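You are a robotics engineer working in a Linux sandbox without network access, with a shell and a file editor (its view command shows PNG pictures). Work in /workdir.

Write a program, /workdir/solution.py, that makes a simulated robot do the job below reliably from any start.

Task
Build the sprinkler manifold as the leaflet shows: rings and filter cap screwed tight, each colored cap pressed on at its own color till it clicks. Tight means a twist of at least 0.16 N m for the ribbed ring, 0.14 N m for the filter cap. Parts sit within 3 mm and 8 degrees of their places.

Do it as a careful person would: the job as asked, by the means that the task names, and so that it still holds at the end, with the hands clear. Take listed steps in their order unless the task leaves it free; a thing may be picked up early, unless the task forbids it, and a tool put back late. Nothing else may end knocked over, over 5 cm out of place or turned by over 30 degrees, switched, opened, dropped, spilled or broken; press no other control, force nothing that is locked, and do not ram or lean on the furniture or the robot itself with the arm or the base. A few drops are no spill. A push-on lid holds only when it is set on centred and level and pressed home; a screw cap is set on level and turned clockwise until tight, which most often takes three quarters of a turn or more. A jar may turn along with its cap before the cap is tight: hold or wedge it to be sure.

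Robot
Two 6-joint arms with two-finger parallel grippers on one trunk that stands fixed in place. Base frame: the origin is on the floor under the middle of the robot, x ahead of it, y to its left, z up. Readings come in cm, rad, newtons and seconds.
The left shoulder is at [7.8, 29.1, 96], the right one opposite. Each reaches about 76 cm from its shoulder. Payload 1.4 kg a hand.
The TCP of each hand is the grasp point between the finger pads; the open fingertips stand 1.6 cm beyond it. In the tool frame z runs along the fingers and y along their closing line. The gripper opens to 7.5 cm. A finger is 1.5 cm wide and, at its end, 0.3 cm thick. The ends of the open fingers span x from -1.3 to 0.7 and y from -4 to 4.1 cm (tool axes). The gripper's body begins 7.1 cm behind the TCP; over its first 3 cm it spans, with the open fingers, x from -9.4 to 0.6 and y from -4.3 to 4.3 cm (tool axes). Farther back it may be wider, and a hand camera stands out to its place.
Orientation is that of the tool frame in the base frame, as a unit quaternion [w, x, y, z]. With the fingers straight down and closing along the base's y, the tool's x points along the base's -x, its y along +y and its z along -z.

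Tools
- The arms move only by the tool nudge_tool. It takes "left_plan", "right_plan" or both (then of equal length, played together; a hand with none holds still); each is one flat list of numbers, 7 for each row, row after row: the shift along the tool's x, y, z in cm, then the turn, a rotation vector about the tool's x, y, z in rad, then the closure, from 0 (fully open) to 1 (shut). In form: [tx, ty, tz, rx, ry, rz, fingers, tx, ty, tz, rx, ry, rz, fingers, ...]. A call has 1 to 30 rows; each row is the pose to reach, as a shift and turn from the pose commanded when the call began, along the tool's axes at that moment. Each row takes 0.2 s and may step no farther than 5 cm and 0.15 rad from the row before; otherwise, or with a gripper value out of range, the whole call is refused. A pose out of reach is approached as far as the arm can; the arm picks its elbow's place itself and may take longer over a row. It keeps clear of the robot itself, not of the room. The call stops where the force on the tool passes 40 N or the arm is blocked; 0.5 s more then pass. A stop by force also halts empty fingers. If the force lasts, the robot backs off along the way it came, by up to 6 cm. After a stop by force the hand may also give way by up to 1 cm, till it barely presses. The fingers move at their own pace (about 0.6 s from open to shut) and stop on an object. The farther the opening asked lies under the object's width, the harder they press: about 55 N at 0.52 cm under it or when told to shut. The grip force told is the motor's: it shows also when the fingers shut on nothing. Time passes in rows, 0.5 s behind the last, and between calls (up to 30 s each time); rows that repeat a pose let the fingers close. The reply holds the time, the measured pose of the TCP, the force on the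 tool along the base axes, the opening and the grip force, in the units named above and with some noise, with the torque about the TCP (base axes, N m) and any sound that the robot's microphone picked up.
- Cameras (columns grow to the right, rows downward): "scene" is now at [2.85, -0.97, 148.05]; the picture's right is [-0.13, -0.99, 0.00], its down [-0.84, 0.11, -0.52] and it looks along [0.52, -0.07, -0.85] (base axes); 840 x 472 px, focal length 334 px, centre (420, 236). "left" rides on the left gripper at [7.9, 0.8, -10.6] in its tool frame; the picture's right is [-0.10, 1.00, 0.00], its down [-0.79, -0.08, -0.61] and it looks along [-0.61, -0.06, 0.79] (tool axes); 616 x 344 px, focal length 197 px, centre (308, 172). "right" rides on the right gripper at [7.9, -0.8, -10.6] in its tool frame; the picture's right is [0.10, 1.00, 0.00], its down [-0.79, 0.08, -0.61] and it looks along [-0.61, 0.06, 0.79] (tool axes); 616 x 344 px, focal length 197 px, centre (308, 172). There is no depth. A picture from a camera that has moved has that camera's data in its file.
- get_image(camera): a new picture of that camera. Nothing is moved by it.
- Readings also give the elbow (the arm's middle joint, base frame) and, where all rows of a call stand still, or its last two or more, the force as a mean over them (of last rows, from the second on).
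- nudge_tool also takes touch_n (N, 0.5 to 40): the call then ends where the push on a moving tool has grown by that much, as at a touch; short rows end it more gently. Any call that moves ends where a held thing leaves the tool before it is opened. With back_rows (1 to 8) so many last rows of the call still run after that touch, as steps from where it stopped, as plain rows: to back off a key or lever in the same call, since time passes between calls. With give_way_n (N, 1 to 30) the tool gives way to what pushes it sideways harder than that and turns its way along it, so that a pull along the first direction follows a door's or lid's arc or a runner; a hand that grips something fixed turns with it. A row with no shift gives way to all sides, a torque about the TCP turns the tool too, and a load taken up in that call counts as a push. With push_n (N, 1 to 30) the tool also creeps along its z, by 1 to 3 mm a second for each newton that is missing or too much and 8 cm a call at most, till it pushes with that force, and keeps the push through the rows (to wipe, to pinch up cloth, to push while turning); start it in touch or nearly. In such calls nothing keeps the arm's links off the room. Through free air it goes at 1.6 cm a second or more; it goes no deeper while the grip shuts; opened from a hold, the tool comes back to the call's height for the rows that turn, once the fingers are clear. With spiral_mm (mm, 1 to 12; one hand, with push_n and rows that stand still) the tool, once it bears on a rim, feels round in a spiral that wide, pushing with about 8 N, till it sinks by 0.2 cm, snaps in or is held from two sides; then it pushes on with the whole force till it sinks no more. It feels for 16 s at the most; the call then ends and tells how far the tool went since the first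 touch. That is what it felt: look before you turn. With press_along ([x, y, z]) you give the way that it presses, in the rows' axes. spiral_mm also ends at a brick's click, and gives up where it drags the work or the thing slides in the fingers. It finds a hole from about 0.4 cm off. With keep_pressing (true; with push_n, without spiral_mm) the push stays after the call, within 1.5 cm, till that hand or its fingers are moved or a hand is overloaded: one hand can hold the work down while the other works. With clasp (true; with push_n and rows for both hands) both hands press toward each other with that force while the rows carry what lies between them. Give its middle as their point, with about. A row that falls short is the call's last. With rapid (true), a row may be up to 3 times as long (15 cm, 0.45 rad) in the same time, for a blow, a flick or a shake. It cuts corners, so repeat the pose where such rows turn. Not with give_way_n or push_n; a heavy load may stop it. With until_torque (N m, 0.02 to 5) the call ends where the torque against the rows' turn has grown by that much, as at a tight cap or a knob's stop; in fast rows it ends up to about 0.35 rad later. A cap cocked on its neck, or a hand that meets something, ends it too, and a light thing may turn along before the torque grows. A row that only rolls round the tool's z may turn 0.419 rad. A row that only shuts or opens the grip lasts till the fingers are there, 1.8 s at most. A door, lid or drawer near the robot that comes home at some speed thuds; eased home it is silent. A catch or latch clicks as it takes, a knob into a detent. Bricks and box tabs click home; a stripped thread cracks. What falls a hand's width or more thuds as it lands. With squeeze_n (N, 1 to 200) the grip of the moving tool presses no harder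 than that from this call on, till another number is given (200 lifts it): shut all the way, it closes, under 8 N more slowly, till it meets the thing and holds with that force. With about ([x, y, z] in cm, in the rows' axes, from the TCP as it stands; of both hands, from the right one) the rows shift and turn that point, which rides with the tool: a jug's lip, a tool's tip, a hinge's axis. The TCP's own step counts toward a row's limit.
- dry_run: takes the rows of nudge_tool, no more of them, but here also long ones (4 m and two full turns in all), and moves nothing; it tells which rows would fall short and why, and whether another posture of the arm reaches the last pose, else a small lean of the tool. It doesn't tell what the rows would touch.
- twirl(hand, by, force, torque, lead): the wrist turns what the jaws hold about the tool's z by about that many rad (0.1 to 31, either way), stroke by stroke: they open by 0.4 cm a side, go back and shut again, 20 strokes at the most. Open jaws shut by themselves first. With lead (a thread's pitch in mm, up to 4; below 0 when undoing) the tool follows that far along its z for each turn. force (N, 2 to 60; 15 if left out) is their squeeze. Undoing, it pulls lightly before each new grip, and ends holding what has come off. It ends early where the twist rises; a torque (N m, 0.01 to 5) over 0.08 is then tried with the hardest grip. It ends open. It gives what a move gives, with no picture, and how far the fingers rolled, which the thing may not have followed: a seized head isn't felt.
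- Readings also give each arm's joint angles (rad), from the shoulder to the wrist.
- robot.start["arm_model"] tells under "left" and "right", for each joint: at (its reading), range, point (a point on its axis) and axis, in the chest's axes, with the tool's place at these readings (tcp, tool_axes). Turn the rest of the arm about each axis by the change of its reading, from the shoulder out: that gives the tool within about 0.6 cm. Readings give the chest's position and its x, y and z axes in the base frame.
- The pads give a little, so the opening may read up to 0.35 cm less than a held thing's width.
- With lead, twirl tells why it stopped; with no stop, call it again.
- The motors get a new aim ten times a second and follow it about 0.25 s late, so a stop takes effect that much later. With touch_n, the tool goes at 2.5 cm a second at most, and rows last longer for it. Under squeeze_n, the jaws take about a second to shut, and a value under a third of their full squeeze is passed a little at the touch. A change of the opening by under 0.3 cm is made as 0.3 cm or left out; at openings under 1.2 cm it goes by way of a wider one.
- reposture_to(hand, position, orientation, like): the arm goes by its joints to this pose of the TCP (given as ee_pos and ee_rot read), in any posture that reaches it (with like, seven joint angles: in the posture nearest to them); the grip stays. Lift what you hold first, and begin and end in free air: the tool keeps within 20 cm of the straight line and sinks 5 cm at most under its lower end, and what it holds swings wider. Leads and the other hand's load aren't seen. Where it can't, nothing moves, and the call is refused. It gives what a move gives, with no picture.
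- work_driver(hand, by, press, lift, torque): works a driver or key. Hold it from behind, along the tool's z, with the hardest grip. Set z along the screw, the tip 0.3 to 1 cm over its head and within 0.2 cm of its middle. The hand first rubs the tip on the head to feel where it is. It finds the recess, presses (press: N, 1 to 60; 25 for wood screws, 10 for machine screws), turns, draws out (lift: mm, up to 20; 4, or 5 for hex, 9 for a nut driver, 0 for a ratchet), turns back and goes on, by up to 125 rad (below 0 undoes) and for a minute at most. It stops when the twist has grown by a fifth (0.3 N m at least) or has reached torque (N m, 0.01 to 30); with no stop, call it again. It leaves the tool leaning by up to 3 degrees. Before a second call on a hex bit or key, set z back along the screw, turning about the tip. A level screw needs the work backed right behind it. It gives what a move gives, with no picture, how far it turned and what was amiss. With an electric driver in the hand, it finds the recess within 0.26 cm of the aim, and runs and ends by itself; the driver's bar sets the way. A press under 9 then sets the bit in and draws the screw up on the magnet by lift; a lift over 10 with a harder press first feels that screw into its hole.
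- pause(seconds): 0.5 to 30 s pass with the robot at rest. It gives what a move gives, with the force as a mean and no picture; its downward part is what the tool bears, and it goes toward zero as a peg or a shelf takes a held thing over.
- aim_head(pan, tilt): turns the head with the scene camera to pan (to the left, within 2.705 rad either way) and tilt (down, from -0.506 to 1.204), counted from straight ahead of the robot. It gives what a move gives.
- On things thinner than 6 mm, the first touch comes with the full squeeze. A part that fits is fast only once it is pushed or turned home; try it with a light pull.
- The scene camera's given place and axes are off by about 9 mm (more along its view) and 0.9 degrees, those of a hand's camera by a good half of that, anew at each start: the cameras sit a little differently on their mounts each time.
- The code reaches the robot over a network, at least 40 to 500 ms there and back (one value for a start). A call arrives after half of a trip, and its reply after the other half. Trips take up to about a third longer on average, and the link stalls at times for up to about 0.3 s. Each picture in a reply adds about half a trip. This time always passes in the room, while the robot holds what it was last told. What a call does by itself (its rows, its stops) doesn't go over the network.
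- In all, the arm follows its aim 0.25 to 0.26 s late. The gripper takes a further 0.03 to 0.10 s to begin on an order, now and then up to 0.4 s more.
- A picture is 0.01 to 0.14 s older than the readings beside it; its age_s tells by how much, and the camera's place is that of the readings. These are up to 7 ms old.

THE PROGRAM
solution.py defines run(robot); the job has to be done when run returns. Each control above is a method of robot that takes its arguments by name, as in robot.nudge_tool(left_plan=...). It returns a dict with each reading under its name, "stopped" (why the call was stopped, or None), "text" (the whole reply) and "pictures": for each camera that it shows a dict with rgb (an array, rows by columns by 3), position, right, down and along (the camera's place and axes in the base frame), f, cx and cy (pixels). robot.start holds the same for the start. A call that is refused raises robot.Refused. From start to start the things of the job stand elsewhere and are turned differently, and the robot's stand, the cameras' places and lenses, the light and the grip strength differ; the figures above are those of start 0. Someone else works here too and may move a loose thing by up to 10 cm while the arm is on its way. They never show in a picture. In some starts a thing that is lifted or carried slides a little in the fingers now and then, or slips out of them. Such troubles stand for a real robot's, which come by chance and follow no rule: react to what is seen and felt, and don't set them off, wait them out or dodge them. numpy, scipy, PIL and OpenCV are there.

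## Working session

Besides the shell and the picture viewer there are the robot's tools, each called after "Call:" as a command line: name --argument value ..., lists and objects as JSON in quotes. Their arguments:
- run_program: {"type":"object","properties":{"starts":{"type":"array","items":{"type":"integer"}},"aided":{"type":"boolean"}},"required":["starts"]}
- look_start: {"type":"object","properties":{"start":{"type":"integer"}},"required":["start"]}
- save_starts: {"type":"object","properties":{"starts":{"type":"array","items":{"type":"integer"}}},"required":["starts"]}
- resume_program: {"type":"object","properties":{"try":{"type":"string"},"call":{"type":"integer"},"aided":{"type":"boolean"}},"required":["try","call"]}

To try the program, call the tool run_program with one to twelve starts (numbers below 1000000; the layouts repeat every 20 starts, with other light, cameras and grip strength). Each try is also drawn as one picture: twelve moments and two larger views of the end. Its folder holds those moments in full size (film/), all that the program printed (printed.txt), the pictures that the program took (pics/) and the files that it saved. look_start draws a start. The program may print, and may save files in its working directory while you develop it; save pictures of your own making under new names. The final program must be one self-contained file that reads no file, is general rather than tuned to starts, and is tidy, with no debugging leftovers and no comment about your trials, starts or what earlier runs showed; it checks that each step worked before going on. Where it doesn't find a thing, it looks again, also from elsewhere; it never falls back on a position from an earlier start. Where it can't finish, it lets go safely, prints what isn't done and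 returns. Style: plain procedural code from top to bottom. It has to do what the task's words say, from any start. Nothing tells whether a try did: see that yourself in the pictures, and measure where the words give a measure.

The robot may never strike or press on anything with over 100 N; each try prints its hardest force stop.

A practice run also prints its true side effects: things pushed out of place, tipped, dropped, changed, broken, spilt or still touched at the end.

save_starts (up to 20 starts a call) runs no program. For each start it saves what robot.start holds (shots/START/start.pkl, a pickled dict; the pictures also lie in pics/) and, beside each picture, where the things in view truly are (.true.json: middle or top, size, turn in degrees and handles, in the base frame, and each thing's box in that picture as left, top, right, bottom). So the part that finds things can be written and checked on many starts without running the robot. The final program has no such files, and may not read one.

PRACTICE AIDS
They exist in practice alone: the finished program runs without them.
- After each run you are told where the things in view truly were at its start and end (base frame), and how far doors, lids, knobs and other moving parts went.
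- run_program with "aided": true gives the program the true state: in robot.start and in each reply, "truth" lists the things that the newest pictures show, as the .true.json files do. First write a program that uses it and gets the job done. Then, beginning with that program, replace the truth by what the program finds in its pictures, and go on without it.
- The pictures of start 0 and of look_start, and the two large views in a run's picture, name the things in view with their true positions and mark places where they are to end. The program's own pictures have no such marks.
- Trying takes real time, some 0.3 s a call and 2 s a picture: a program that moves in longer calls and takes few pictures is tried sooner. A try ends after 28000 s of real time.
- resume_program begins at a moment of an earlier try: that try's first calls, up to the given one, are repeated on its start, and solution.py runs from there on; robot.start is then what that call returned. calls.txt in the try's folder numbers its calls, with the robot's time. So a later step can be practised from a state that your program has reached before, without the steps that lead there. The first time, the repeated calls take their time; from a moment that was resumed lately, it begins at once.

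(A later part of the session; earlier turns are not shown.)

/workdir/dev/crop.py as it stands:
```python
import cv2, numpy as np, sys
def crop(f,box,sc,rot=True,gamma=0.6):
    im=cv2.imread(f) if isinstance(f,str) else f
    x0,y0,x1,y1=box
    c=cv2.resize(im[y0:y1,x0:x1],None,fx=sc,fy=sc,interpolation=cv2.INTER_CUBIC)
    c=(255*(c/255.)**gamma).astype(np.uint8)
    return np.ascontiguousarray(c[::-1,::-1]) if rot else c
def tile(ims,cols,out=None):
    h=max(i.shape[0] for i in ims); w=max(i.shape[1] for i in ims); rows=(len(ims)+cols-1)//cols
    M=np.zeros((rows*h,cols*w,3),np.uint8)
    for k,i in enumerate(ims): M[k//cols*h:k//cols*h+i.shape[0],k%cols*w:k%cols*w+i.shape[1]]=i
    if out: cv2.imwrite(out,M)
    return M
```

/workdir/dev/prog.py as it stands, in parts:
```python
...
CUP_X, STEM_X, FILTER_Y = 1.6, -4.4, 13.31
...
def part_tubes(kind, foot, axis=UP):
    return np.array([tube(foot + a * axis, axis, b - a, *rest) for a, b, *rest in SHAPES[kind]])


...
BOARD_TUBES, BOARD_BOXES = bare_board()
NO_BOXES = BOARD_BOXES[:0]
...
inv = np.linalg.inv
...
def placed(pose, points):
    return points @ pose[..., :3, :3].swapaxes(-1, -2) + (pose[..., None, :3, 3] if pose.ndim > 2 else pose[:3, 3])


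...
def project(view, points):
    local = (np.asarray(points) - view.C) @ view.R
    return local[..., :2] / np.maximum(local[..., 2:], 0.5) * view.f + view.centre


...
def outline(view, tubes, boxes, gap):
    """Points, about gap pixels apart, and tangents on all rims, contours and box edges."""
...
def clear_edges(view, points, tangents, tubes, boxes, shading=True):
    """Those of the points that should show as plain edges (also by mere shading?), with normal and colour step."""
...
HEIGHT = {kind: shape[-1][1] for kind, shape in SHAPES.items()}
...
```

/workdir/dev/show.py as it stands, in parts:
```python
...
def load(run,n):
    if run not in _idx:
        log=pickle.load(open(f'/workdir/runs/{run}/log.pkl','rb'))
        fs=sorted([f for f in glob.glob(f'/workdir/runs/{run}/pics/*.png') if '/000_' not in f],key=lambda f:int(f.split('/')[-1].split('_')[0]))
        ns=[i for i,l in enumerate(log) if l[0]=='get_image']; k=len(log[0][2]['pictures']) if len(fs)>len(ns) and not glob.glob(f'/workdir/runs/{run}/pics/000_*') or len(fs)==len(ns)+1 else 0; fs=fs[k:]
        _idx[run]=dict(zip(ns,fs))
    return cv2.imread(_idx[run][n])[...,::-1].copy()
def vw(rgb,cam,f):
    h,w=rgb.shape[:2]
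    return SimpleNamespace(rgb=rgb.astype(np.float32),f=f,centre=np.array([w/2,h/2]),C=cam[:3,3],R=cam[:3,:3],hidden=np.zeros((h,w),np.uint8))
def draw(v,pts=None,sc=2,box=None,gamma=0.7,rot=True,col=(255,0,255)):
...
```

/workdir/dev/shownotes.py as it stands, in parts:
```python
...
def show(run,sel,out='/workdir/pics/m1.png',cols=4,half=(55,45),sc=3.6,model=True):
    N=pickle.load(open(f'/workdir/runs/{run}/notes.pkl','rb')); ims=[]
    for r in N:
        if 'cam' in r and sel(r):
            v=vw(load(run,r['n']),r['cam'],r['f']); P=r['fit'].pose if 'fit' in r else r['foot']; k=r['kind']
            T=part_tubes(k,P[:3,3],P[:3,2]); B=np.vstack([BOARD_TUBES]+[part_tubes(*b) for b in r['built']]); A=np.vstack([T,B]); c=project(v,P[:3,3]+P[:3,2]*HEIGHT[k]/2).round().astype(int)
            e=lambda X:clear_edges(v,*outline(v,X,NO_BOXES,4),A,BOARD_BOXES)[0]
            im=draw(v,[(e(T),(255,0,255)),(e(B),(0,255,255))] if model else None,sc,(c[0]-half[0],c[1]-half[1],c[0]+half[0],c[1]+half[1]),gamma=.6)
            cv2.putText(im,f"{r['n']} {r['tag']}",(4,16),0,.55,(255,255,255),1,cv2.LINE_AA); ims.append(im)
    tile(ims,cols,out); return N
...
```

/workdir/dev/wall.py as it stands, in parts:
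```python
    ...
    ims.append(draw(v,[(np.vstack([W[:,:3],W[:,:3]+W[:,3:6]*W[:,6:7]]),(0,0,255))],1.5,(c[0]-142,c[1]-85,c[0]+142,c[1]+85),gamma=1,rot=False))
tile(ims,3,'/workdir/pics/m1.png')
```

Call:
run_program --starts '[0,2,3,6,9,14]' --aided true

```text
start 0: the program ran to its end; ended at 1429 s after 985 calls; force stops 0; side effects: none; picture: runs/021_start0/film.png
truly, at the start (base frame, cm): valve diaphragm middle [48.3, 21.3, 74.8], turned 151.0 degrees; valve spring middle [35.2, 12.6, 74.8], turned 22.0 degrees; valve bonnet middle [35.8, -0.4, 75.3], turned 65.0 degrees; solenoid coil middle [34.4, -10.7, 75.5], turned 156.0 degrees; valve diaphragm middle [49.3, 14.0, 74.8], turned -108.0 degrees; valve spring middle [66.4, -21.6, 74.8], turned 136.0 degrees; valve bonnet middle [77.0, 25.1, 75.3], turned -143.0 degrees; solenoid coil middle [40.4, -51.7, 75.5], turned 127.0 degrees; valve diaphragm middle [58.6, 28.9, 74.8], turned -154.0 degrees; valve spring middle [38.8, -25.1, 74.8], turned -170.0 degrees; valve bonnet middle [77.0, 13.8, 75.3], turned 40.0 degrees; solenoid coil middle [57.9, -39.8, 75.5], turned -153.0 degrees; filter screen middle [64.8, 15.5, 76.8], turned 4.0 degrees; ribbed ring middle [42.7, -42.1, 74.7], turned 164.0 degrees; red zone cap middle [34.3, -25.2, 74.7], turned -141.0 degrees; ribbed ring middle [57.5, -51.6, 74.7], turned -29.0 degrees
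truly, at the end (base frame, cm): valve diaphragm middle [54.0, -18.8, 80.0], turned 101.0 degrees; valve spring middle [54.0, -10.1, 80.4], turned -11.0 degrees; valve bonnet middle [35.8, -0.4, 75.3], turned 65.0 degrees; solenoid coil middle [34.4, -10.7, 75.5], turned 156.0 degrees; valve diaphragm middle [54.0, -10.1, 80.0], turned -141.0 degrees; valve spring middle [66.4, -21.6, 74.8], turned 136.0 degrees; valve bonnet middle [77.0, 25.1, 75.3], turned -143.0 degrees; solenoid coil middle [40.4, -51.7, 75.5], turned 127.0 degrees; valve diaphragm middle [54.0, -27.5, 80.0], turned 138.0 degrees; valve spring middle [54.0, -18.8, 80.4], turned -163.0 degrees; valve bonnet middle [77.0, 13.8, 75.3], turned 40.0 degrees; solenoid coil middle [57.9, -39.8, 75.5], turned -153.0 degrees; filter screen middle [54.0, -1.0, 79.0], turned -14.0 degrees; ribbed ring middle [42.7, -42.1, 74.7], turned 164.0 degrees; red zone cap middle [34.3, -25.2, 74.7], turned -141.0 degrees; ribbed ring middle [57.5, -51.6, 74.7], turned -29.0 degrees
Not done: spring, bonnet, bonnet, bonnet, filter cap, ring, ring, ring, coil, coil, coil, red cap, blue cap, yellow cap
wall 1120 cpu 71 t 1428.7

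start 2: the program ran to its end; ended at 2627 s after 1642 calls; force stops 0; side effects: none; picture: runs/021_start2/film.png
truly, at the start (base frame, cm): valve diaphragm middle [40.6, -3.2, 74.8], turned -132.0 degrees; valve spring middle [49.5, 14.4, 74.8], turned 177.0 degrees; valve bonnet middle [47.3, 41.6, 75.3], turned -176.0 degrees; solenoid coil middle [49.9, -45.6, 75.5], turned 178.0 degrees; valve diaphragm middle [69.1, 22.4, 74.8], turned -139.0 degrees; valve spring middle [48.3, 20.7, 74.8], turned -114.0 degrees; valve bonnet middle [56.6, 35.8, 75.3], turned -112.0 degrees; solenoid coil middle [58.2, -45.0, 75.5], turned -78.0 degrees; valve diaphragm middle [57.3, 15.6, 74.8], turned -119.0 degrees; valve spring middle [73.3, -24.6, 74.8], turned 145.0 degrees; valve bonnet middle [44.9, 30.2, 75.3], turned 15.0 degrees; solenoid coil middle [75.2, -47.1, 75.5], turned -22.0 degrees; filter screen middle [69.0, 15.1, 76.8], turned 3.0 degrees; ribbed ring middle [43.1, -37.9, 74.7], turned -109.0 degrees; red zone cap middle [43.9, -26.5, 74.7], turned -12.0 degrees; ribbed ring middle [57.3, -36.9, 74.7], turned -91.0 degrees
truly, at the end (base frame, cm): valve bonnet middle [59.0, -5.1, 80.9], turned 133.0 degrees; solenoid coil middle [53.0, -13.7, 80.3], turned -145.0 degrees; valve bonnet middle [59.0, -22.4, 80.9], turned -177.0 degrees; solenoid coil middle [53.0, -5.0, 80.3], turned -35.0 degrees; valve bonnet middle [59.0, -13.7, 80.9], turned -54.0 degrees; solenoid coil middle [53.0, -22.4, 80.3], turned 18.0 degrees; ribbed ring middle [59.0, -13.7, 80.2], turned -85.0 degrees; red zone cap middle [53.0, -5.0, 82.6], turned 8.0 degrees; ribbed ring middle [59.0, -5.0, 80.1], turned -96.0 degrees; blue zone cap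 middle [53.0, -13.7, 82.6], turned 1.0 degrees; ribbed ring middle [59.0, -22.4, 80.2], turned 32.0 degrees; yellow zone cap middle [53.0, -22.4, 82.6], turned -94.0 degrees; filter cap middle [59.0, 4.0, 80.8], turned -152.0 degrees
solution.py:1323: RuntimeWarning: invalid value encountered in arccos
  job.say("take", part.kind, arm.name, part.at, round(np.arccos(-grip[2, 2]), 2))
The manifold is built.
wall 2058 cpu 45 t 2626.4

start 3: the program ran to its end; ended at 731 s after 478 calls; force stops 0; side effects: none; picture: runs/021_start3/film.png
truly, at the start (base frame, cm): valve diaphragm middle [37.5, 5.1, 74.8], turned -114.0 degrees; valve spring middle [31.7, 5.0, 74.8], turned -53.0 degrees; valve bonnet middle [33.9, 13.7, 75.3], turned 163.0 degrees; solenoid coil middle [32.3, -45.8, 75.5], turned 41.0 degrees; valve diaphragm middle [32.4, -11.2, 74.8], turned 54.0 degrees; valve spring middle [30.8, -19.1, 74.8], turned -88.0 degrees; valve bonnet middle [55.4, 27.2, 75.3], turned 150.0 degrees; solenoid coil middle [39.9, -52.7, 75.5], turned -86.0 degrees; valve diaphragm middle [74.4, 8.9, 74.8], turned 23.0 degrees; valve spring middle [27.3, -34.2, 74.8], turned 167.0 degrees; valve bonnet middle [53.1, 15.7, 75.3], turned -16.0 degrees; solenoid coil middle [54.4, -48.8, 75.5], turned 50.0 degrees; filter screen middle [60.7, -5.1, 76.8], turned -86.0 degrees; ribbed ring middle [43.6, -43.4, 74.7], turned -26.0 degrees; red zone cap middle [33.7, -29.9, 74.7], turned 52.0 degrees; ribbed ring middle [59.2, -40.1, 74.7], turned 68.0 degrees
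truly, at the end (base frame, cm): valve diaphragm middle [49.0, -15.1, 80.0], turned -144.0 degrees; valve spring middle [49.0, -23.8, 80.4], turned -117.0 degrees; valve bonnet middle [33.9, 13.7, 75.3], turned 163.0 degrees; solenoid coil middle [32.3, -45.8, 75.5], turned 41.0 degrees; valve diaphragm middle [49.0, -23.8, 80.0], turned 27.0 degrees; valve spring middle [49.0, -15.1, 80.4], turned -94.0 degrees; valve bonnet middle [55.4, 27.2, 75.3], turned 150.0 degrees; solenoid coil middle [39.9, -52.7, 75.5], turned -86.0 degrees; valve diaphragm middle [48.9, -32.4, 80.0], turned -34.0 degrees; valve spring middle [27.3, -34.2, 74.8], turned 167.0 degrees; valve bonnet middle [53.1, 15.7, 75.3], turned -16.0 degrees; solenoid coil middle [54.4, -48.8, 75.5], turned 50.0 degrees; filter screen middle [49.0, -6.0, 79.0], turned -81.0 degrees; ribbed ring middle [43.6, -43.4, 74.7], turned -26.0 degrees; red zone cap middle [33.7, -29.9, 74.7], turned 52.0 degrees; ribbed ring middle [59.2, -40.1, 74.7], turned 68.0 degrees
Not done: spring, bonnet, bonnet, bonnet, filter cap, ring, ring, ring, coil, coil, coil, red cap, blue cap, yellow cap
wall 539 cpu 48 t 729.3

start 6: the program ran to its end; ended at 631 s after 460 calls; force stops 0; side effects: none; picture: runs/021_start6/film.png
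truly, at the start (base frame, cm): valve diaphragm middle [57.3, 10.1, 74.8], turned -133.0 degrees; valve spring middle [34.2, -15.9, 74.8], turned 110.0 degrees; valve bonnet middle [35.4, 8.6, 75.3], turned 61.0 degrees; solenoid coil middle [48.4, -52.9, 75.5], turned -19.0 degrees; valve diaphragm middle [60.3, -16.3, 74.8], turned 82.0 degrees; valve spring middle [34.0, -4.0, 74.8], turned 18.0 degrees; valve bonnet middle [36.9, 32.1, 75.3], turned 64.0 degrees; solenoid coil middle [64.1, -46.0, 75.5], turned -13.0 degrees; valve diaphragm middle [30.9, 19.1, 74.8], turned 85.0 degrees; valve spring middle [27.7, -44.1, 74.8], turned -4.0 degrees; valve bonnet middle [47.8, 24.4, 75.3], turned 46.0 degrees; solenoid coil middle [56.2, -44.1, 75.5], turned -76.0 degrees; filter screen middle [58.8, 31.4, 76.8], turned -50.0 degrees; ribbed ring middle [38.7, -43.3, 74.7], turned -84.0 degrees; red zone cap middle [32.4, -26.7, 74.7], turned 47.0 degrees; ribbed ring middle [51.6, -35.4, 74.7], turned 85.0 degrees
truly, at the end (base frame, cm): valve diaphragm middle [48.9, -27.4, 80.0], turned 137.0 degrees; valve spring middle [49.1, -18.6, 80.4], turned 97.0 degrees; valve bonnet middle [35.4, 8.6, 75.3], turned 61.0 degrees; solenoid coil middle [48.4, -52.9, 75.5], turned -19.0 degrees; valve diaphragm middle [49.0, -18.6, 80.0], turned 85.0 degrees; valve spring middle [48.9, -10.0, 80.4], turned -14.0 degrees; valve bonnet middle [36.9, 32.1, 75.3], turned 64.0 degrees; solenoid coil middle [64.1, -46.0, 75.5], turned -13.0 degrees; valve diaphragm middle [49.0, -10.1, 80.0], turned 46.0 degrees; valve spring middle [27.7, -44.1, 74.8], turned -4.0 degrees; valve bonnet middle [47.8, 24.4, 75.3], turned 46.0 degrees; solenoid coil middle [56.2, -44.0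, 75.5], turned -76.0 degrees; filter screen middle [49.0, -1.0, 79.0], turned -87.0 degrees; ribbed ring middle [38.7, -43.3, 74.7], turned -84.0 degrees; red zone cap middle [32.4, -26.7, 74.7], turned 47.0 degrees; ribbed ring middle [51.6, -35.4, 74.7], turned 85.0 degrees
Not done: spring, bonnet, bonnet, bonnet, filter cap, ring, ring, ring, coil, coil, coil, red cap, blue cap, yellow cap
wall 473 cpu 42 t 630.6

start 9: the program ran to its end; ended at 1024 s after 870 calls; force stops 0; side effects: none; picture: runs/021_start9/film.png
truly, at the start (base frame, cm): valve diaphragm middle [72.0, -11.5, 74.8], turned -97.0 degrees; valve spring middle [72.9, -19.3, 74.8], turned 48.0 degrees; valve bonnet middle [40.2, -14.9, 75.3], turned -127.0 degrees; solenoid coil middle [72.6, -25.4, 75.5], turned -21.0 degrees; valve diaphragm middle [45.2, 19.3, 74.8], turned 125.0 degrees; valve spring middle [40.6, -2.2, 74.8], turned 14.0 degrees; valve bonnet middle [44.5, 30.6, 75.3], turned 152.0 degrees; solenoid coil middle [71.7, -58.6, 75.5], turned -93.0 degrees; valve diaphragm middle [49.6, 10.0, 74.8], turned 128.0 degrees; valve spring middle [43.3, -25.7, 74.8], turned -75.0 degrees; valve bonnet middle [53.3, 18.7, 75.3], turned 133.0 degrees; solenoid coil middle [44.0, -54.8, 75.5], turned 115.0 degrees; filter screen middle [49.7, 4.2, 76.8], turned -15.0 degrees; ribbed ring middle [46.0, -44.2, 74.7], turned -92.0 degrees; red zone cap middle [38.3, -38.0, 74.7], turned -90.0 degrees; ribbed ring middle [54.2, -48.1, 74.7], turned -71.0 degrees
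truly, at the end (base frame, cm): valve diaphragm middle [72.0, -11.5, 74.8], turned -97.0 degrees; valve spring middle [72.9, -19.3, 74.8], turned 48.0 degrees; valve bonnet middle [40.2, -14.9, 75.3], turned -127.0 degrees; solenoid coil middle [72.6, -25.4, 75.5], turned -21.0 degrees; valve diaphragm middle [38.6, -48.3, 74.8], turned 44.0 degrees; valve spring middle [40.6, -2.2, 74.8], turned 14.0 degrees; valve bonnet middle [44.5, 30.6, 75.3], turned 152.0 degrees; solenoid coil middle [71.7, -58.6, 75.5], turned -93.0 degrees; valve diaphragm middle [58.9, -15.1, 80.0], turned 97.0 degrees; valve spring middle [43.3, -25.7, 74.8], turned -75.0 degrees; valve bonnet middle [53.3, 18.7, 75.3], turned 133.0 degrees; solenoid coil middle [44.0, -54.8, 75.5], turned 115.0 degrees; filter screen middle [58.9, -6.1, 79.0], turned -27.0 degrees; ribbed ring middle [46.0, -44.2, 74.7], turned -92.0 degrees; red zone cap middle [38.3, -38.0, 74.7], turned -90.0 degrees; ribbed ring middle [54.2, -48.1, 74.7], turned -71.0 degrees
Not done: diaphragm, diaphragm, spring, spring, spring, bonnet, bonnet, bonnet, filter cap, ring, ring, ring, coil, coil, coil, red cap, blue cap, yellow cap
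wall 868 cpu 25 t 1023.4

start 14: the program ran to its end; ended at 713 s after 473 calls; force stops 0; side effects: none; picture: runs/021_start14/film.png
truly, at the start (base frame, cm): valve diaphragm middle [43.2, 16.2, 74.8], turned -160.0 degrees; valve spring middle [21.0, -6.7, 74.8], turned -67.0 degrees; valve bonnet middle [61.2, 19.4, 75.3], turned 147.0 degrees; solenoid coil middle [28.0, -28.2, 75.5], turned 8.0 degrees; valve diaphragm middle [26.9, 31.6, 74.8], turned -56.0 degrees; valve spring middle [26.6, -6.3, 74.8], turned 22.0 degrees; valve bonnet middle [30.4, 19.0, 75.3], turned -53.0 degrees; solenoid coil middle [48.2, -50.0, 75.5], turned 81.0 degrees; valve diaphragm middle [48.9, 24.2, 74.8], turned -68.0 degrees; valve spring middle [56.6, -7.2, 74.8], turned -113.0 degrees; valve bonnet middle [40.8, 31.1, 75.3], turned 60.0 degrees; solenoid coil middle [53.8, -28.0, 75.5], turned -174.0 degrees; filter screen middle [56.0, 10.1, 76.8], turned -82.0 degrees; ribbed ring middle [32.3, -40.4, 74.7], turned 38.0 degrees; red zone cap middle [23.2, -12.7, 74.7], turned -138.0 degrees; ribbed ring middle [43.4, -35.5, 74.7], turned -43.0 degrees
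truly, at the end (base frame, cm): valve diaphragm middle [44.0, -5.0, 80.0], turned 178.0 degrees; valve spring middle [21.0, -6.7, 74.8], turned -67.0 degrees; valve bonnet middle [61.2, 19.4, 75.3], turned 147.0 degrees; solenoid coil middle [28.0, -28.2, 75.5], turned 8.0 degrees; valve diaphragm middle [44.0, -22.3, 80.0], turned -155.0 degrees; valve spring middle [44.1, -5.0, 80.4], turned 20.0 degrees; valve bonnet middle [30.4, 19.0, 75.3], turned -53.0 degrees; solenoid coil middle [48.2, -50.0, 75.5], turned 81.0 degrees; valve diaphragm middle [43.9, -13.7, 80.0], turned -148.0 degrees; valve spring middle [43.8, -13.7, 80.4], turned -114.0 degrees; valve bonnet middle [40.8, 31.1, 75.3], turned 60.0 degrees; solenoid coil middle [53.8, -28.0, 75.5], turned -174.0 degrees; filter screen middle [44.0, 4.0, 79.0], turned -95.0 degrees; ribbed ring middle [32.3, -40.4, 74.7], turned 38.0 degrees; red zone cap middle [23.2, -12.7, 74.7], turned -138.0 degrees; ribbed ring middle [43.4, -35.5, 74.7], turned -43.0 degrees
Not done: spring, bonnet, bonnet, bonnet, filter cap, ring, ring, ring, coil, coil, coil, red cap, blue cap, yellow cap
wall 526 cpu 45 t 712.6
```

```bash
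cd /workdir/runs; for s in 3 6 14; do echo "#### $s"; grep -v "^[0-9]* stock" 021_start$s/notes.txt | sed -n '/checkpoint 6/,$p' | cut -c1-150 | head -14; done; echo "#### 9";  grep -v "^[0-9]* stock" 021_start9/notes.txt | sed -n '/checkpoint 1 /,$p' | cut -c1-150 | head -70
```

```text
#### 3
393 == checkpoint 6 t 546.3
393 take spring right [-20. -15.   0.] 0.05
395 table spring [-19.87 -15.11   0.  ] d [ 0.16 -0.14  0.  ] [ 0. -0. -0.] 17 0.39 T [27.3, -34.2] 0.0 0
395 recover 3.4 None
397 take spring right [-20. -15.   0.] 0.05
399 table spring [-20.12 -15.1    0.  ] d [ 0.12 -0.14  0.  ] [-0. -0.  0.] 15 0.32 T [27.3, -34.2] 0.0 0
399 recover 3.4 None
401 take spring right [-20. -15.   0.] 0.05
403 table spring [-20.06 -15.22   0.  ] d [ 0.18 -0.26  0.  ] [ 0. -0.  0.] 19 0.43 T [27.3, -34.2] 0.0 0
408 table spring [-19.83 -15.08  -0.  ] d [ 0.23  0.14 -0.  ] [0. 0. 0.] 21 0.42 T [27.3, -34.2] 0.0 0
413 table spring [-19.79 -15.02  -0.  ] d [ 0.04  0.06 -0.  ] [-0. -0.  0.] 21 0.37 T [27.3, -34.2] 0.0 0
413 recover 3.4 None
426 take spring right [-22.9   30.31   0.  ] 0.1
428 table spring [-23.99  29.27  -0.  ] d [ 0.24 -0.45 -0.  ] [ 0. -0. -0.] 8 0.17 T [49.0, -15.1] 5.6 0
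#### 6
408 == checkpoint 6 t 534.3
412 take spring right [ 10.32 -30.57   0.  ] 0.3
414 table spring [ 10.17 -29.83  -0.  ] d [ 0.19  0.13 -0.  ] [-0. -0.  0.] 18 0.4 T [49.1, -18.6] 5.6 0
419 table spring [  9.97 -29.99  -0.  ] d [-0.2  -0.16 -0.  ] [ 0.  0. -0.] 10 0.19 T [49.1, -18.6] 5.6 0
419 recover 3.51 None
424 take spring right [  9.98 -30.51   0.  ] 0.25
426 table spring [ 10.09 -30.13   0.  ] d [ 0.1  -0.18  0.  ] [ 0. -0.  0.] 14 0.3 T [49.1, -18.6] 5.6 0
426 recover 3.3 None
431 take spring right [ 10.28 -30.53   0.  ] 0.3
433 table spring [ 10.14 -30.12   0.  ] d [ 0.15 -0.17  0.  ] [ 0. -0. -0.] 12 0.27 T [49.1, -18.6] 5.6 0
433 recover 3.35 None
460 end 14
#### 14
358 == checkpoint 6 t 530.3
366 stage spring [-17.  17.   0.] 2.988159149100433
367 take spring left [ 2.74 57.95  0.  ] 0.0
369 recover 3.44 None
380 take spring right [-21.56   2.5    0.  ] 0.0
381 !! short None ''
382 table spring [-21.36   2.66   0.  ] d [0.26 0.1  0.  ] [-0. -0. -0.] 23 0.59 T [21.0, -6.7] 0.0 0
383 !! short None ''
384 !! short None ''
385 !! short None ''
386 !! short None ''
387 table spring [-21.34   2.62  -0.  ] d [ 0.03 -0.04 -0.  ] [ 0. -0.  0.] 25 0.52 T [21.0, -6.7] 0.0 0
388 !! short None ''
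389 !! short None ''
#### 9
225 == checkpoint 1 t 272.2
225 take diaphragm right [-7.73 29.11  0.  ] 0.5
227 table diaphragm [-7.73 29.33 -0.02] d [ 0.1   0.12 -0.02] [0. 0. 0.] 281 1.0 T [49.6, 10.0] 0.0 0
229 table diaphragm [-7.83 29.44 -0.02] d [-0.11  0.1  -0.02] [ 0.  0. -0.] 330 0.99 T [49.6, 10.0] 0.0 0
231 table diaphragm [-7.86 29.39 -0.02] d [-0.02 -0.05 -0.02] [ 0. -0. -0.] 312 0.96 T [49.6, 10.0] 0.0 0
234 held diaphragm [-7.65 29.52  1.69] d [0.16 0.19 0.08] [ 1.4 -1.   0. ] 173 0.86 T [49.6, 9.9] 1.7 0
236 held diaphragm [1.76 4.19 7.16] d [ 0.15  0.02 -0.08] [ 0.5 -1.3  0. ] 157 0.84 T [58.8, -15.3] 7.4 1
240 above [0.02 0.02 6.18] F [-1. -0. -1.] tilt 0.45
244 seen [-0.01  0.02  5.9 ] F [2. 1. 6.] tilt 0.45 T [58.6, -15.1] 6.1 3
249 above [0.09 0.01 6.27] F [-3. -1.  0.] tilt 0.46
252 seen [-0.09 -0.    5.99] F [3. 1. 5.] tilt 0.45 T [58.7, -15.1] 6.1 3
255 above [0.02 0.02 6.23] F [-0.  0.  0.] tilt 0.45
258 seen [-0.07 -0.    5.99] F [3. 1. 6.] tilt 0.45 T [58.7, -15.1] 6.0 3
260 above [ 0.01 -0.01  6.24] F [-3. -1. -0.] tilt 0.45
264 seen [-0.04  0.01  5.98] F [4. 1. 7.] tilt 0.45 T [58.7, -15.1] 6.0 3
269 above [0.03 0.04 6.23] F [-2. -1. -0.] tilt 0.45
273 seen [-0.05 -0.01  5.98] F [3. 1. 8.] tilt 0.45 T [58.7, -15.1] 6.0 3
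276 above [0.03 0.02 6.29] F [-2. -0. -0.] tilt 0.45
280 seen [ 0.   -0.    5.98] F [4. 2. 7.] tilt 0.45 T [58.8, -15.1] 6.0 3
282 above [0.   0.01 6.21] F [-1. -0. -1.] tilt 0.45
286 seen [-0.08 -0.04  5.99] F [2. 1. 8.] tilt 0.45 T [58.7, -15.1] 6.0 4
291 above [0.07 0.09 6.24] F [-4. -2. -0.] tilt 0.45
294 seen [ 0.03 -0.02  5.98] F [3. 1. 5.] tilt 0.45 T [58.8, -15.1] 6.0 3
299 recover 1.05 True
302 held diaphragm [-18.46 -41.7    1.52] d [ 0.1  -0.08 -0.04] [-1.  -0.9  0. ] 175 0.9 T [38.9, -60.8] 1.2 4
304 down [-18.42 -41.51   0.34] F [-2.  1.  4.] tilt 0.43
308 take diaphragm right [-18.47 -41.41   0.  ] 0.4
310 table diaphragm [-18.65 -41.56   0.11] d [-0.05  0.08  0.11] [-0. -0.  0.] 274 0.99 T [38.9, -60.6] 0.0 0
314 table diaphragm [-18.69 -41.63   0.17] d [-0.04 -0.07  0.17] [-0. -0.  0.] 320 0.96 T [38.9, -60.6] 0.0 0
319 table diaphragm [-18.69 -41.6    0.15] d [0.   0.03 0.15] [-0. -0.  0.] 282 0.91 T [38.9, -60.6] 0.0 0
324 table diaphragm [-18.68 -41.59   0.14] d [0.01 0.01 0.14] [-0. -0. -0.] 280 0.9 T [38.9, -60.6] 0.0 0
332 held diaphragm [-18.41 -41.8    1.86] d [ 0.15 -0.11 -0.03] [-1.1 -1.3  0. ] 225 0.97 T [38.9, -60.7] 1.7 1
334 held diaphragm [1.57 4.46 7.21] d [ 0.04  0.01 -0.04] [ 0.2 -0.4 -0. ] 192 0.9 T [58.5, -15.0] 7.6 2
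339 above [ 0.02 -0.01  6.29] F [-3. -1. -0.] tilt 0.36
344 seen [ 0.06 -0.04  5.76] F [5. 2. 5.] tilt 0.37 T [58.5, -15.2] 6.1 2
349 above [ 0.1 -0.   6.3] F [-3. -1.  0.] tilt 0.37
352 seen [-0.04 -0.11  5.98] F [2. 1. 4.] tilt 0.36 T [58.7, -15.1] 6.1 2
357 above [ 0.04 -0.02  6.23] F [1. 0. 0.] tilt 0.37
360 seen [ 0.01 -0.09  5.97] F [6. 1. 5.] tilt 0.37 T [58.8, -15.1] 6.1 2
363 above [ 0.02 -0.02  6.2 ] F [3. 1. 0.] tilt 0.37
366 seen [-0.01 -0.08  5.99] F [5. 1. 4.] tilt 0.37 T [58.8, -15.1] 6.1 2
369 above [-0.01  0.03  6.24] F [-2. -1. -1.] tilt 0.37
373 seen [-0.04  0.02  5.97] F [ 0. -0.  5.] tilt 0.36 T [58.8, -15.0] 6.1 2
376 above [-0.   -0.01  6.13] F [6. 2. 0.] tilt 0.37
379 seen [-0.04  0.01  5.98] F [5. 2. 6.] tilt 0.37 T [58.8, -15.0] 6.0 2
384 above [ 0.06 -0.04  6.26] F [-0.  0.  1.] tilt 0.37
388 seen [-0.05 -0.    5.99] F [4. 1. 7.] tilt 0.37 T [58.8, -15.0] 6.0 3
393 above [0.07 0.04 6.28] F [ 0. -0.  0.] tilt 0.37
397 seen [-0.04 -0.01  5.98] F [5. 2. 8.] tilt 0.37 T [58.8, -15.0] 6.0 3
402 recover 1.05 True
405 held diaphragm [-18.4  -29.68   1.36] d [ 0.15 -0.07 -0.1 ] [0.1 0.1 0. ] 215 0.93 T [39.1, -48.7] 1.3 3
408 down [-18.5  -29.48   0.07] F [-4.  2.  6.] tilt 0.36
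412 take diaphragm right [-18.41 -29.33   0.  ] 0.4
414 table diaphragm [-18.64 -29.39   0.07] d [-0.09 -0.07  0.07] [-0. -0.  0.] 282 1.0 T [38.9, -48.6] 0.0 0
419 table diaphragm [-18.67 -29.46   0.1 ] d [-0.03 -0.07  0.1 ] [-0. -0. -0.] 322 0.97 T [38.9, -48.6] 0.0 0
421 table diaphragm [-18.7  -29.41   0.12] d [-0.03  0.05  0.12] [-0. -0. -0.] 286 0.93 T [38.9, -48.6] 0.0 0
424 held diaphragm [-18.43 -29.48   1.87] d [ 0.18 -0.08  0.01] [-0.6 -1.3  0. ] 208 0.97 T [38.9, -48.6] 1.8 0
426 held diaphragm [1.58 4.49 7.15] d [ 0.06  0.02 -0.07] [ 0.1 -0.2 -0. ] 171 0.89 T [58.6, -15.0] 7.4 1
429 above [-0.    0.01  6.33] F [0. 0. 1.] tilt 0.37
434 seen [-0.02 -0.02  5.84] F [2. 1. 7.] tilt 0.37 T [58.6, -15.2] 6.1 1
439 above [0.05 0.12 6.33] F [-6. -2.  0.] tilt 0.38
448 seen [0.17 0.02 5.03] F [2. 1. 6.] tilt 0.38 T [58.9, -15.1] 5.2 1
451 placed diaphragm [1.68 4.3  5.09] d [ 0.08 -0.01  0.01] [-0. -0. -0.] 239 0.88 T [58.9, -15.1] 5.2 0
451 == checkpoint 2 t 528.6
451 take diaphragm right [-12.26  38.36   0.  ] 0.65
453 table diaphragm [-12.05  38.77  -0.01] d [ 0.    0.11 -0.01] [0. 0. 0.] 286 0.99 T [45.2, 19.3] 0.0 0
455 table diaphragm [-12.07  38.74   0.03] d [-0.02 -0.02  0.03] [ 0. -0. -0.] 338 0.98 T [45.2, 19.3] 0.0 0
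457 table diaphragm [-12.1   38.77   0.03] d [-0.03  0.03  0.03] [ 0.1 -0.  -0. ] 305 0.97 T [45.2, 19.3] 0.0 0
460 held diaphragm [-11.98  39.03   1.82] d [ 0.12  0.19 -0.06] [ 0.6 -0.6 -0. ] 244 1.0 T [45.2, 19.4] 1.8 0
462 held diaphragm [ 1.77 -4.47  7.17] d [ 0.16  0.03 -0.07] [-0.  -0.2 -0. ] 197 0.94 T [58.7, -23.9] 7.3 1
```

```bash
cd /workdir/runs; cat > ../dev/summ.py <<'E'
import sys,re
for run in sys.argv[1:]:
    print('##',run); o=[]; t0=0
    L=open(f'/workdir/runs/{run}/notes.txt').read().splitlines()
    def flush():
        if o: print('  ',' '.join(o)); o.clear()
    last=None;cnt=0
    for l in L:
        w=l.split()
        if len(w)<2: continue
        if w[1]=='==': flush(); o.append(f'{w[3]}@{w[0]} t{float(w[5]):.0f}:')
        elif w[1]=='take': o.append('T'+w[2][:3]+w[3 if w[3] in('left','right') else 4][0].upper()+w[-1])
        elif w[1]=='seen': o.append('.') if not o or not o[-1].startswith('.') else o.__setitem__(-1,o[-1]+'.')
        elif w[1]=='recover': o.append('REC')
        elif w[1]=='down': o.append('down')
        elif w[1]=='plan': o.append('RAKE')
        elif w[1]=='learned': o.append('L'+w[2][0]+w[3])
        elif w[1]=='stroke': o.append('s'+w[2]) if not o[-1].startswith('s') else o.__setitem__(-1,'s'+w[2]+'/'+w[6])
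        elif w[1]=='!!':
            k='!short' if 'short' in l else '!'+' '.join(w[3:])[:70]
            if o and o[-1].rstrip('+')==k: o[-1]+='+'*(len(o[-1])<len(k)+5)
            else: o.append(k)
        elif w[1]=='placed': o.append('P'+l.split(']')[3].split('T')[0].split()[-1])
        elif w[1]=='end': o.append(l)
    flush()
E
python3 ../dev/summ.py 021_start2 021_start0 021_start9 021_start3 021_start6 021_start14
```

```text
## 021_start2
   0@3 t7: Ll6 TscrL0.75 . P0.8
   1@49 t82: Lr6 TdiaR0.55 ........ REC down TdiaR0.55 ........ REC down TdiaR0.55 ........ P0.18
   2@356 t508: TdiaL0.25 down TdiaR0.4 .. P0.93
   3@439 t636: TdiaL0.65 down TdiaR0.35 .. P0.92
   4@514 t756: TsprR0.65 ........ REC down TsprR0.55 .. P0.47
   5@684 t988: TsprLnan REC TsprR0.8 ........ REC down TsprR0.4 . P0.57
   6@855 t1240: TsprR0.9 down TsprR0.35 ... P0.55
   7@949 t1370: TbonL0.7 . P0.89
   8@982 t1421: TbonL0.0 down TbonR0.45 . P0.9
   9@1035 t1507: TbonL0.15 down TbonR0.35 . P0.89
   10@1089 t1599: TfilL0.5 s12.4/-0.05 !stopped in row 9 (left hand): the torque grew by the amount asked; the s13.3 P0.77
   11@1152 t1750: TrinR0.55 s13.0/-0.02 !stopped in row 11 (right hand): the torque grew by the amount asked; t s13.8 P0.84
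   12@1229 t1922: TrinR0.4 s13.0/0.28 !stopped in row 3 (right hand): the torque grew by the amount asked; th s13.1 P0.73
   13@1295 t2072: TrinR0.55 s11.4/0.04 !stopped in row 15 (right hand): the torque grew by the amount asked; t s12.8 P0.65
   14@1356 t2211: TcoiR0.35 . P0.89
   15@1393 t2264: TcoiR0.25 . P0.93
   16@1426 t2313: RAKE TcoiR0.95 down TcoiR0.2 . P0.9
   17@1509 t2443: TredR0.35 ... !None 'heard: snap' P1.0
   18@1568 t2523: TbluR0.25 . !None 'heard: snap' P0.96
   19@1603 t2572: TyelR0.25 . !None 'heard: snap' P1.0 1642 end 0
## 021_start0
   0@3 t8: Ll6 TscrL0.6 . P0.77
   1@50 t80: Lr6 TdiaR0.65 REC TdiaR0.3 ...... P0.91
   2@141 t213: TdiaL0.05 down TdiaR0.5 ........ REC down TdiaR0.2 .. P0.91
   3@310 t447: TdiaL0.3 down TdiaR0.35 ........ REC down TdiaR0.15 .... P0.9
   4@519 t736: TsprR0.3 . P0.48
   5@567 t798: TsprR0.25 REC TsprR0.25 ........ REC down TsprR0.25 REC TsprR0.25 ........ REC down TsprR0.25 .. P0.57
   6@858 t1181: TsprR0.6 REC TsprR0.6 REC TsprR0.6 REC TsprR0.55 REC TsprR0.2 REC TsprR0.55 REC TsprR0.55 REC 985 end 14
## 021_start9
   0@3 t8: Lr6 TscrR0.55 ........ REC down TscrR0.5 ........ REC down TscrR0.5 . P0.84
   1@225 t272: TdiaR0.5 ........ REC down TdiaR0.4 ........ REC down TdiaR0.4 .. P0.88
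   2@451 t529: TdiaR0.65 ........ REC down TdiaR0.3 REC TdiaR0.3 ........ REC down TdiaR0.3 ........ REC down TdiaR0.3 ........ REC down 870 end 18
## 021_start3
   0@3 t8: !short Lr6 TscrR0.55 . P0.95
   1@49 t73: TdiaR0.15 .... P0.89
   2@103 t133: TdiaR0.1 .. P0.87
   3@144 t182: RAKE Ll6 !short++ RAKE RAKE TdiaL0.9 down TdiaR0.15 .. P0.88
   4@298 t421: TsprR0.15 REC TsprR0.15 REC TsprR0.15 . P0.47
   5@358 t503: TsprR0.1 . P0.64
   6@393 t546: TsprR0.05 REC TsprR0.05 REC TsprR0.05 REC TsprR0.1 REC TsprR0.1 REC TsprR0.1 REC TsprR0.1 REC TsprR0.1 REC TsprR0.1 REC TsprR0.1 REC 478 end 14
## 021_start6
   0@3 t8: Ll6 TscrL0.25 REC TscrL0.4 .. P0.7
   1@61 t97: !short Lr6 TdiaR0.3 .... P0.89
   2@148 t202: TdiaR0.4 .... P0.89
   3@220 t282: TdiaL0.45 down TdiaR0.05 REC TdiaR0.1 . P0.99
   4@288 t389: TsprR0.2 . P0.46
   5@321 t428: TsprR0.1 REC TsprR0.1 REC TsprR0.1 REC TsprR0.1 . P0.26
   6@408 t534: TsprR0.3 REC TsprR0.25 REC TsprR0.3 REC 460 end 14
## 021_start14
   0@3 t8: Ll6 TscrL0.4 . P0.91
   1@47 t78: TdiaL0.25 .... P0.85
   2@99 t147: TdiaL0.0 down !short Lr6 TdiaR0.05 REC TdiaR0.1 . P0.91
   3@184 t284: TdiaL0.0 down TdiaR0.0 .. P0.92
   4@264 t405: TsprR0.1 . P0.33
   5@305 t461: TsprR0.35 .. P0.61
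   6@358 t530: TsprL0.0 REC TsprR0.0 !short+++++ REC TsprR0.0 !short+++++ REC TsprR0.0 !short+++++ REC RAKE RAKE RAKE RAKE RAKE RAKE 473 end 14
```

```bash
cd /workdir/dev; cat > bias.py <<'E'
import sys; from show import *
import collections
def seat(run):
    job=pickle.load(open(sorted(glob.glob(f'/workdir/runs/{run}/ck_*.pkl'))[0],'rb'))[0]
    p=placed(inv(job.room),np.array([CUP_X,FILTER_Y,0])); return np.round((p[:2]-[4,4])/5)*5+[4,4]
if __name__=='__main__':
  R=collections.defaultdict(list)
  for run in sys.argv[2:]:
    S=seat(run)
    for r in pickle.load(open(f'/workdir/runs/{run}/notes.pkl','rb')):
        if r['tag'] in sys.argv[1].split(',') and 'truth' in r:
            t=r['truth']; P=r['fit'].pose if 'fit' in r else r['foot']; k=r['kind']
            if P[2,3]<2: continue
            if np.abs(P[:2,3]).max()>14.5: continue
            h=t['size'][2] if t['tilt']==0 else None
            mid=P[:3,3]+P[:3,2]*HEIGHT[k]/2
            T=np.r_[np.array(t['centre'][:2])-S+[CUP_X,FILTER_Y],np.mean(t['foot_top_z'])-74.1]
            if np.linalg.norm(mid-T)>1.5: continue
            R[k,run[4:],r['arm'][0]].append(np.r_[mid-T,t['tilt'],np.degrees(np.arccos(P[2,2])),np.arccos(-r['tool'][2,2]),r['tool'][2,3]-P[2,3]])
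  for k in sorted(R):
    a=np.array(R[k]); print(*k,len(a),'err',a[:,:3].mean(0),'sd',a[:,:3].std(0),'tiltT,E',a[:,3:5].mean(0).round(1),a[:,5:].mean(0))
E
R="021_start2 021_start0 021_start9 021_start3 021_start6 021_start14"; echo held; python3 bias.py held $R | grep -v cap; echo seen; python3 bias.py seen $R| grep -v cap; echo placed; python3 bias.py placed $R | grep -v cap
```

```text
held
bonnet start2 l 1 err [ 0.08 -0.06  0.04] sd [0. 0. 0.] tiltT,E [2.  1.2] [0.67 3.02]
bonnet start2 r 2 err [ 0.01  0.03 -0.03] sd [0.06 0.04 0.03] tiltT,E [0.  0.5] [0.4  2.73]
coil start2 r 3 err [ 0.11  0.11 -0.16] sd [0.01 0.01 0.04] tiltT,E [0.3 0.4] [0.28 3.1 ]
diaphragm start0 r 5 err [ 0.37  0.12 -0.31] sd [0.1  0.08 0.03] tiltT,E [1.  0.3] [0.28 2.4 ]
diaphragm start14 l 1 err [ 0.15 -0.19 -0.23] sd [0. 0. 0.] tiltT,E [2.  0.6] [0.23 2.57]
diaphragm start14 r 2 err [ 0.27  0.09 -0.47] sd [0.02 0.02 0.05] tiltT,E [0.5 2.3] [0.06 2.57]
diaphragm start2 r 5 err [ 0.35  0.21 -0.27] sd [0.03 0.05 0.05] tiltT,E [1.4 0.2] [0.46 2.32]
diaphragm start3 r 3 err [ 0.28  0.06 -0.35] sd [0.05 0.06 0.04] tiltT,E [1.3 0.6] [0.11 2.51]
diaphragm start6 r 3 err [ 0.33  0.16 -0.32] sd [0.08 0.06 0.04] tiltT,E [1.  0.8] [0.25 2.57]
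diaphragm start9 r 7 err [ 0.41  0.12 -0.28] sd [0.04 0.05 0.07] tiltT,E [1.3 0.4] [0.38 2.4 ]
ring start2 r 1 err [ 0.02  0.02 -0.14] sd [0. 0. 0.] tiltT,E [1.  0.9] [0.4  2.12]
screen start0 l 1 err [ 0.01  0.07 -0.05] sd [0. 0. 0.] tiltT,E [1.  0.5] [0.57 6.09]
screen start14 l 1 err [ 0.05  0.01 -0.04] sd [0. 0. 0.] tiltT,E [0.  0.6] [0.39 6.1 ]
screen start2 l 1 err [ 0.22 -0.04 -0.13] sd [0. 0. 0.] tiltT,E [1. 0.] [0.73 6.27]
screen start3 r 2 err [0.13 0.01 0.05] sd [0.04 0.06 0.06] tiltT,E [0.5 0.6] [0.54 5.94]
screen start6 l 1 err [-0.15  0.07  0.14] sd [0. 0. 0.] tiltT,E [1.  0.1] [0.39 6.06]
screen start9 r 3 err [ 0.16  0.06 -0.12] sd [0.05 0.01 0.03] tiltT,E [0.3 0.4] [0.5  5.79]
spring start6 r 1 err [0.04 0.2  0.2 ] sd [0. 0. 0.] tiltT,E [0.  0.1] [0.2  2.27]
seen
bonnet start2 l 1 err [ 0.08 -0.06 -0.02] sd [0. 0. 0.] tiltT,E [0.  0.5] [0.7 3. ]
bonnet start2 r 2 err [-0.02  0.03 -0.02] sd [0.   0.01 0.05] tiltT,E [0.  0.7] [0.42 2.72]
coil start2 r 3 err [ 0.14  0.1  -0.19] sd [0.01 0.05 0.04] tiltT,E [1.  0.5] [0.29 3.09]
diaphragm start0 r 28 err [ 0.23  0.11 -0.18] sd [0.08 0.06 0.07] tiltT,E [1.4 0.2] [0.32 2.27]
diaphragm start14 l 4 err [ 0.15 -0.16 -0.16] sd [0.03 0.03 0.08] tiltT,E [2.2 0.1] [0.22 2.49]
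diaphragm start14 r 3 err [ 0.21  0.07 -0.38] sd [0.08 0.05 0.16] tiltT,E [1.7 0.7] [0.05 2.45]
diaphragm start2 r 28 err [ 0.29  0.19 -0.16] sd [0.06 0.05 0.05] tiltT,E [1.5 0.2] [0.5  2.25]
diaphragm start3 r 8 err [ 0.18  0.05 -0.2 ] sd [0.09 0.04 0.1 ] tiltT,E [2.2 0.2] [0.1 2.4]
diaphragm start6 r 9 err [ 0.22  0.12 -0.21] sd [0.07 0.08 0.09] tiltT,E [1.7 0.3] [0.3  2.47]
diaphragm start9 r 50 err [ 0.29  0.06 -0.16] sd [0.11 0.05 0.06] tiltT,E [1.8 0.2] [0.38 2.29]
screen start0 l 1 err [-0.03  0.01 -0.04] sd [0. 0. 0.] tiltT,E [1.  0.4] [0.58 6.09]
screen start14 l 1 err [ 0.11 -0.03 -0.11] sd [0. 0. 0.] tiltT,E [0.  0.3] [0.41 6.09]
screen start2 l 1 err [ 0.21 -0.06 -0.09] sd [0. 0. 0.] tiltT,E [0. 1.] [0.75 6.25]
screen start3 r 1 err [ 0.05  0.02 -0.02] sd [0. 0. 0.] tiltT,E [0.  0.5] [0.55 5.93]
screen start6 l 2 err [-0.02  0.   -0.02] sd [0.08 0.11 0.14] tiltT,E [1.  0.3] [0.39 6.18]
screen start9 r 17 err [ 0.19  0.09 -0.11] sd [0.05 0.03 0.03] tiltT,E [0.8 0.3] [0.52 5.79]
spring start0 r 19 err [ 0.13  0.05 -0.02] sd [0.2  0.04 0.07] tiltT,E [3.9 0.4] [0.26 2.13]
spring start14 r 3 err [0.11 0.08 0.04] sd [0.07 0.07 0.08] tiltT,E [2.3 0.8] [0.29 2.42]
spring start2 r 22 err [ 0.16  0.19 -0.07] sd [0.31 0.2  0.12] tiltT,E [3.  0.6] [0.65 2.01]
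spring start3 r 2 err [ 0.04 -0.01 -0.05] sd [0.02 0.04 0.09] tiltT,E [0.  0.2] [0.13 2.2 ]
spring start6 r 2 err [ 0.17  0.09 -0.04] sd [0.05 0.03 0.02] tiltT,E [0.  0.4] [0.16 2.27]
placed
bonnet start2 l 1 err [ 0.13 -0.08  0.01] sd [0. 0. 0.] tiltT,E [0. 0.] [0.69 5.98]
bonnet start2 r 2 err [ 0.1   0.04 -0.  ] sd [0.05 0.   0.01] tiltT,E [0. 0.] [0.4 5.4]
coil start2 r 3 err [ 0.05  0.01 -0.02] sd [0.02 0.01 0.  ] tiltT,E [0. 0.] [0.29 5.67]
diaphragm start0 r 3 err [ 0.08  0.06 -0.1 ] sd [0.04 0.01 0.  ] tiltT,E [0. 0.] [0.19 4.86]
diaphragm start14 l 1 err [ 0.08 -0.08 -0.08] sd [0. 0. 0.] tiltT,E [0. 0.] [0.22 5.44]
diaphragm start14 r 2 err [ 0.06  0.   -0.09] sd [0.02 0.03 0.  ] tiltT,E [0. 0.] [0.06 5.38]
diaphragm start2 r 3 err [ 0.03  0.07 -0.09] sd [0.07 0.02 0.01] tiltT,E [0. 0.] [0.41 4.82]
diaphragm start3 r 3 err [ 0.1   0.03 -0.09] sd [0.03 0.03 0.01] tiltT,E [0. 0.] [0.1  5.15]
diaphragm start6 r 3 err [ 0.12  0.06 -0.08] sd [0.03 0.04 0.  ] tiltT,E [0. 0.] [0.24 5.35]
diaphragm start9 r 1 err [ 0.18  0.09 -0.09] sd [0. 0. 0.] tiltT,E [0. 0.] [0.38 4.86]
ring start2 r 3 err [-0.01  0.06 -0.06] sd [0.03 0.03 0.12] tiltT,E [0. 0.] [0.53 4.84]
screen start0 l 1 err [-0.04  0.08  0.02] sd [0. 0. 0.] tiltT,E [0. 0.] [0.58 8.6 ]
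screen start14 l 1 err [0.03 0.07 0.01] sd [0. 0. 0.] tiltT,E [0. 0.] [0.4  8.63]
screen start2 l 1 err [0.02 0.05 0.01] sd [0. 0. 0.] tiltT,E [0. 0.] [0.73 8.85]
screen start3 r 1 err [-0.06  0.01  0.  ] sd [0. 0. 0.] tiltT,E [0. 0.] [0.54 8.65]
screen start6 l 1 err [0.07 0.01 0.03] sd [0. 0. 0.] tiltT,E [0. 0.] [0.39 8.84]
screen start9 r 1 err [ 0.   -0.01  0.02] sd [0. 0. 0.] tiltT,E [0. 0.] [0.5  8.49]
spring start0 r 2 err [ 0.12  0.04 -0.15] sd [0.03 0.07 0.  ] tiltT,E [0. 0.] [0.27 4.86]
spring start14 r 2 err [-0.03 -0.13 -0.15] sd [0.24 0.13 0.  ] tiltT,E [0. 0.] [0.26 6.01]
spring start2 r 3 err [ 0.09  0.16 -0.14] sd [0.03 0.02 0.  ] tiltT,E [0. 0.] [0.43 5.03]
spring start3 r 2 err [ 0.11  0.17 -0.14] sd [0.12 0.02 0.  ] tiltT,E [0. 0.] [0.12 5.1 ]
spring start6 r 2 err [ 0.02 -0.08 -0.15] sd [0.24 0.01 0.  ] tiltT,E [0. 0.] [0.16 5.28]
```

```bash
cd /workdir/dev; python3 - <<'E'
from show import *
ims=[]
for run,ns in (('021_start9',(236,244,258,344,448)),('021_start9',None),('021_start0',None)):
    N=pickle.load(open(f'/workdir/runs/{run}/notes.pkl','rb'))
    if ns: sel=[r for r in N if 'cam' in r and r['n'] in ns][:4]
    elif run[-1]=='9': sel=[r for r in N if 'cam' in r and r['kind']=='screen' and r['tag'] in('held','seen')][1:12:3]
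    else: sel=[r for r in N if 'cam' in r and r['kind']=='spring' and r['tag'] in('seen','table')][9:21:3]
    for r in sel:
        v=vw(load(run,r['n']),r['cam'],r['f']); P=r['fit'].pose if 'fit' in r else r['foot']; k=r['kind']
        T=part_tubes(k,P[:3,3],P[:3,2]); B=np.vstack([BOARD_TUBES]+[part_tubes(*b) for b in r['built']]); A=np.vstack([T,B]); c=project(v,P[:3,3]+P[:3,2]*(0.5)).round().astype(int)
        e=lambda X:clear_edges(v,*outline(v,X,NO_BOXES,5),A,BOARD_BOXES)[0]
        im=draw(v,[(e(T),(255,0,255)),(e(B),(0,255,255))],4.0,(c[0]-40,c[1]-34,c[0]+40,c[1]+34),gamma=.55)
        cv2.putText(im,f"{r['n']} {r['tag']}",(4,16),0,.55,(255,255,255),1,cv2.LINE_AA); ims.append(im)
tile(ims,4,'/workdir/pics/m1.png')
E
```

```text
(no output)
```

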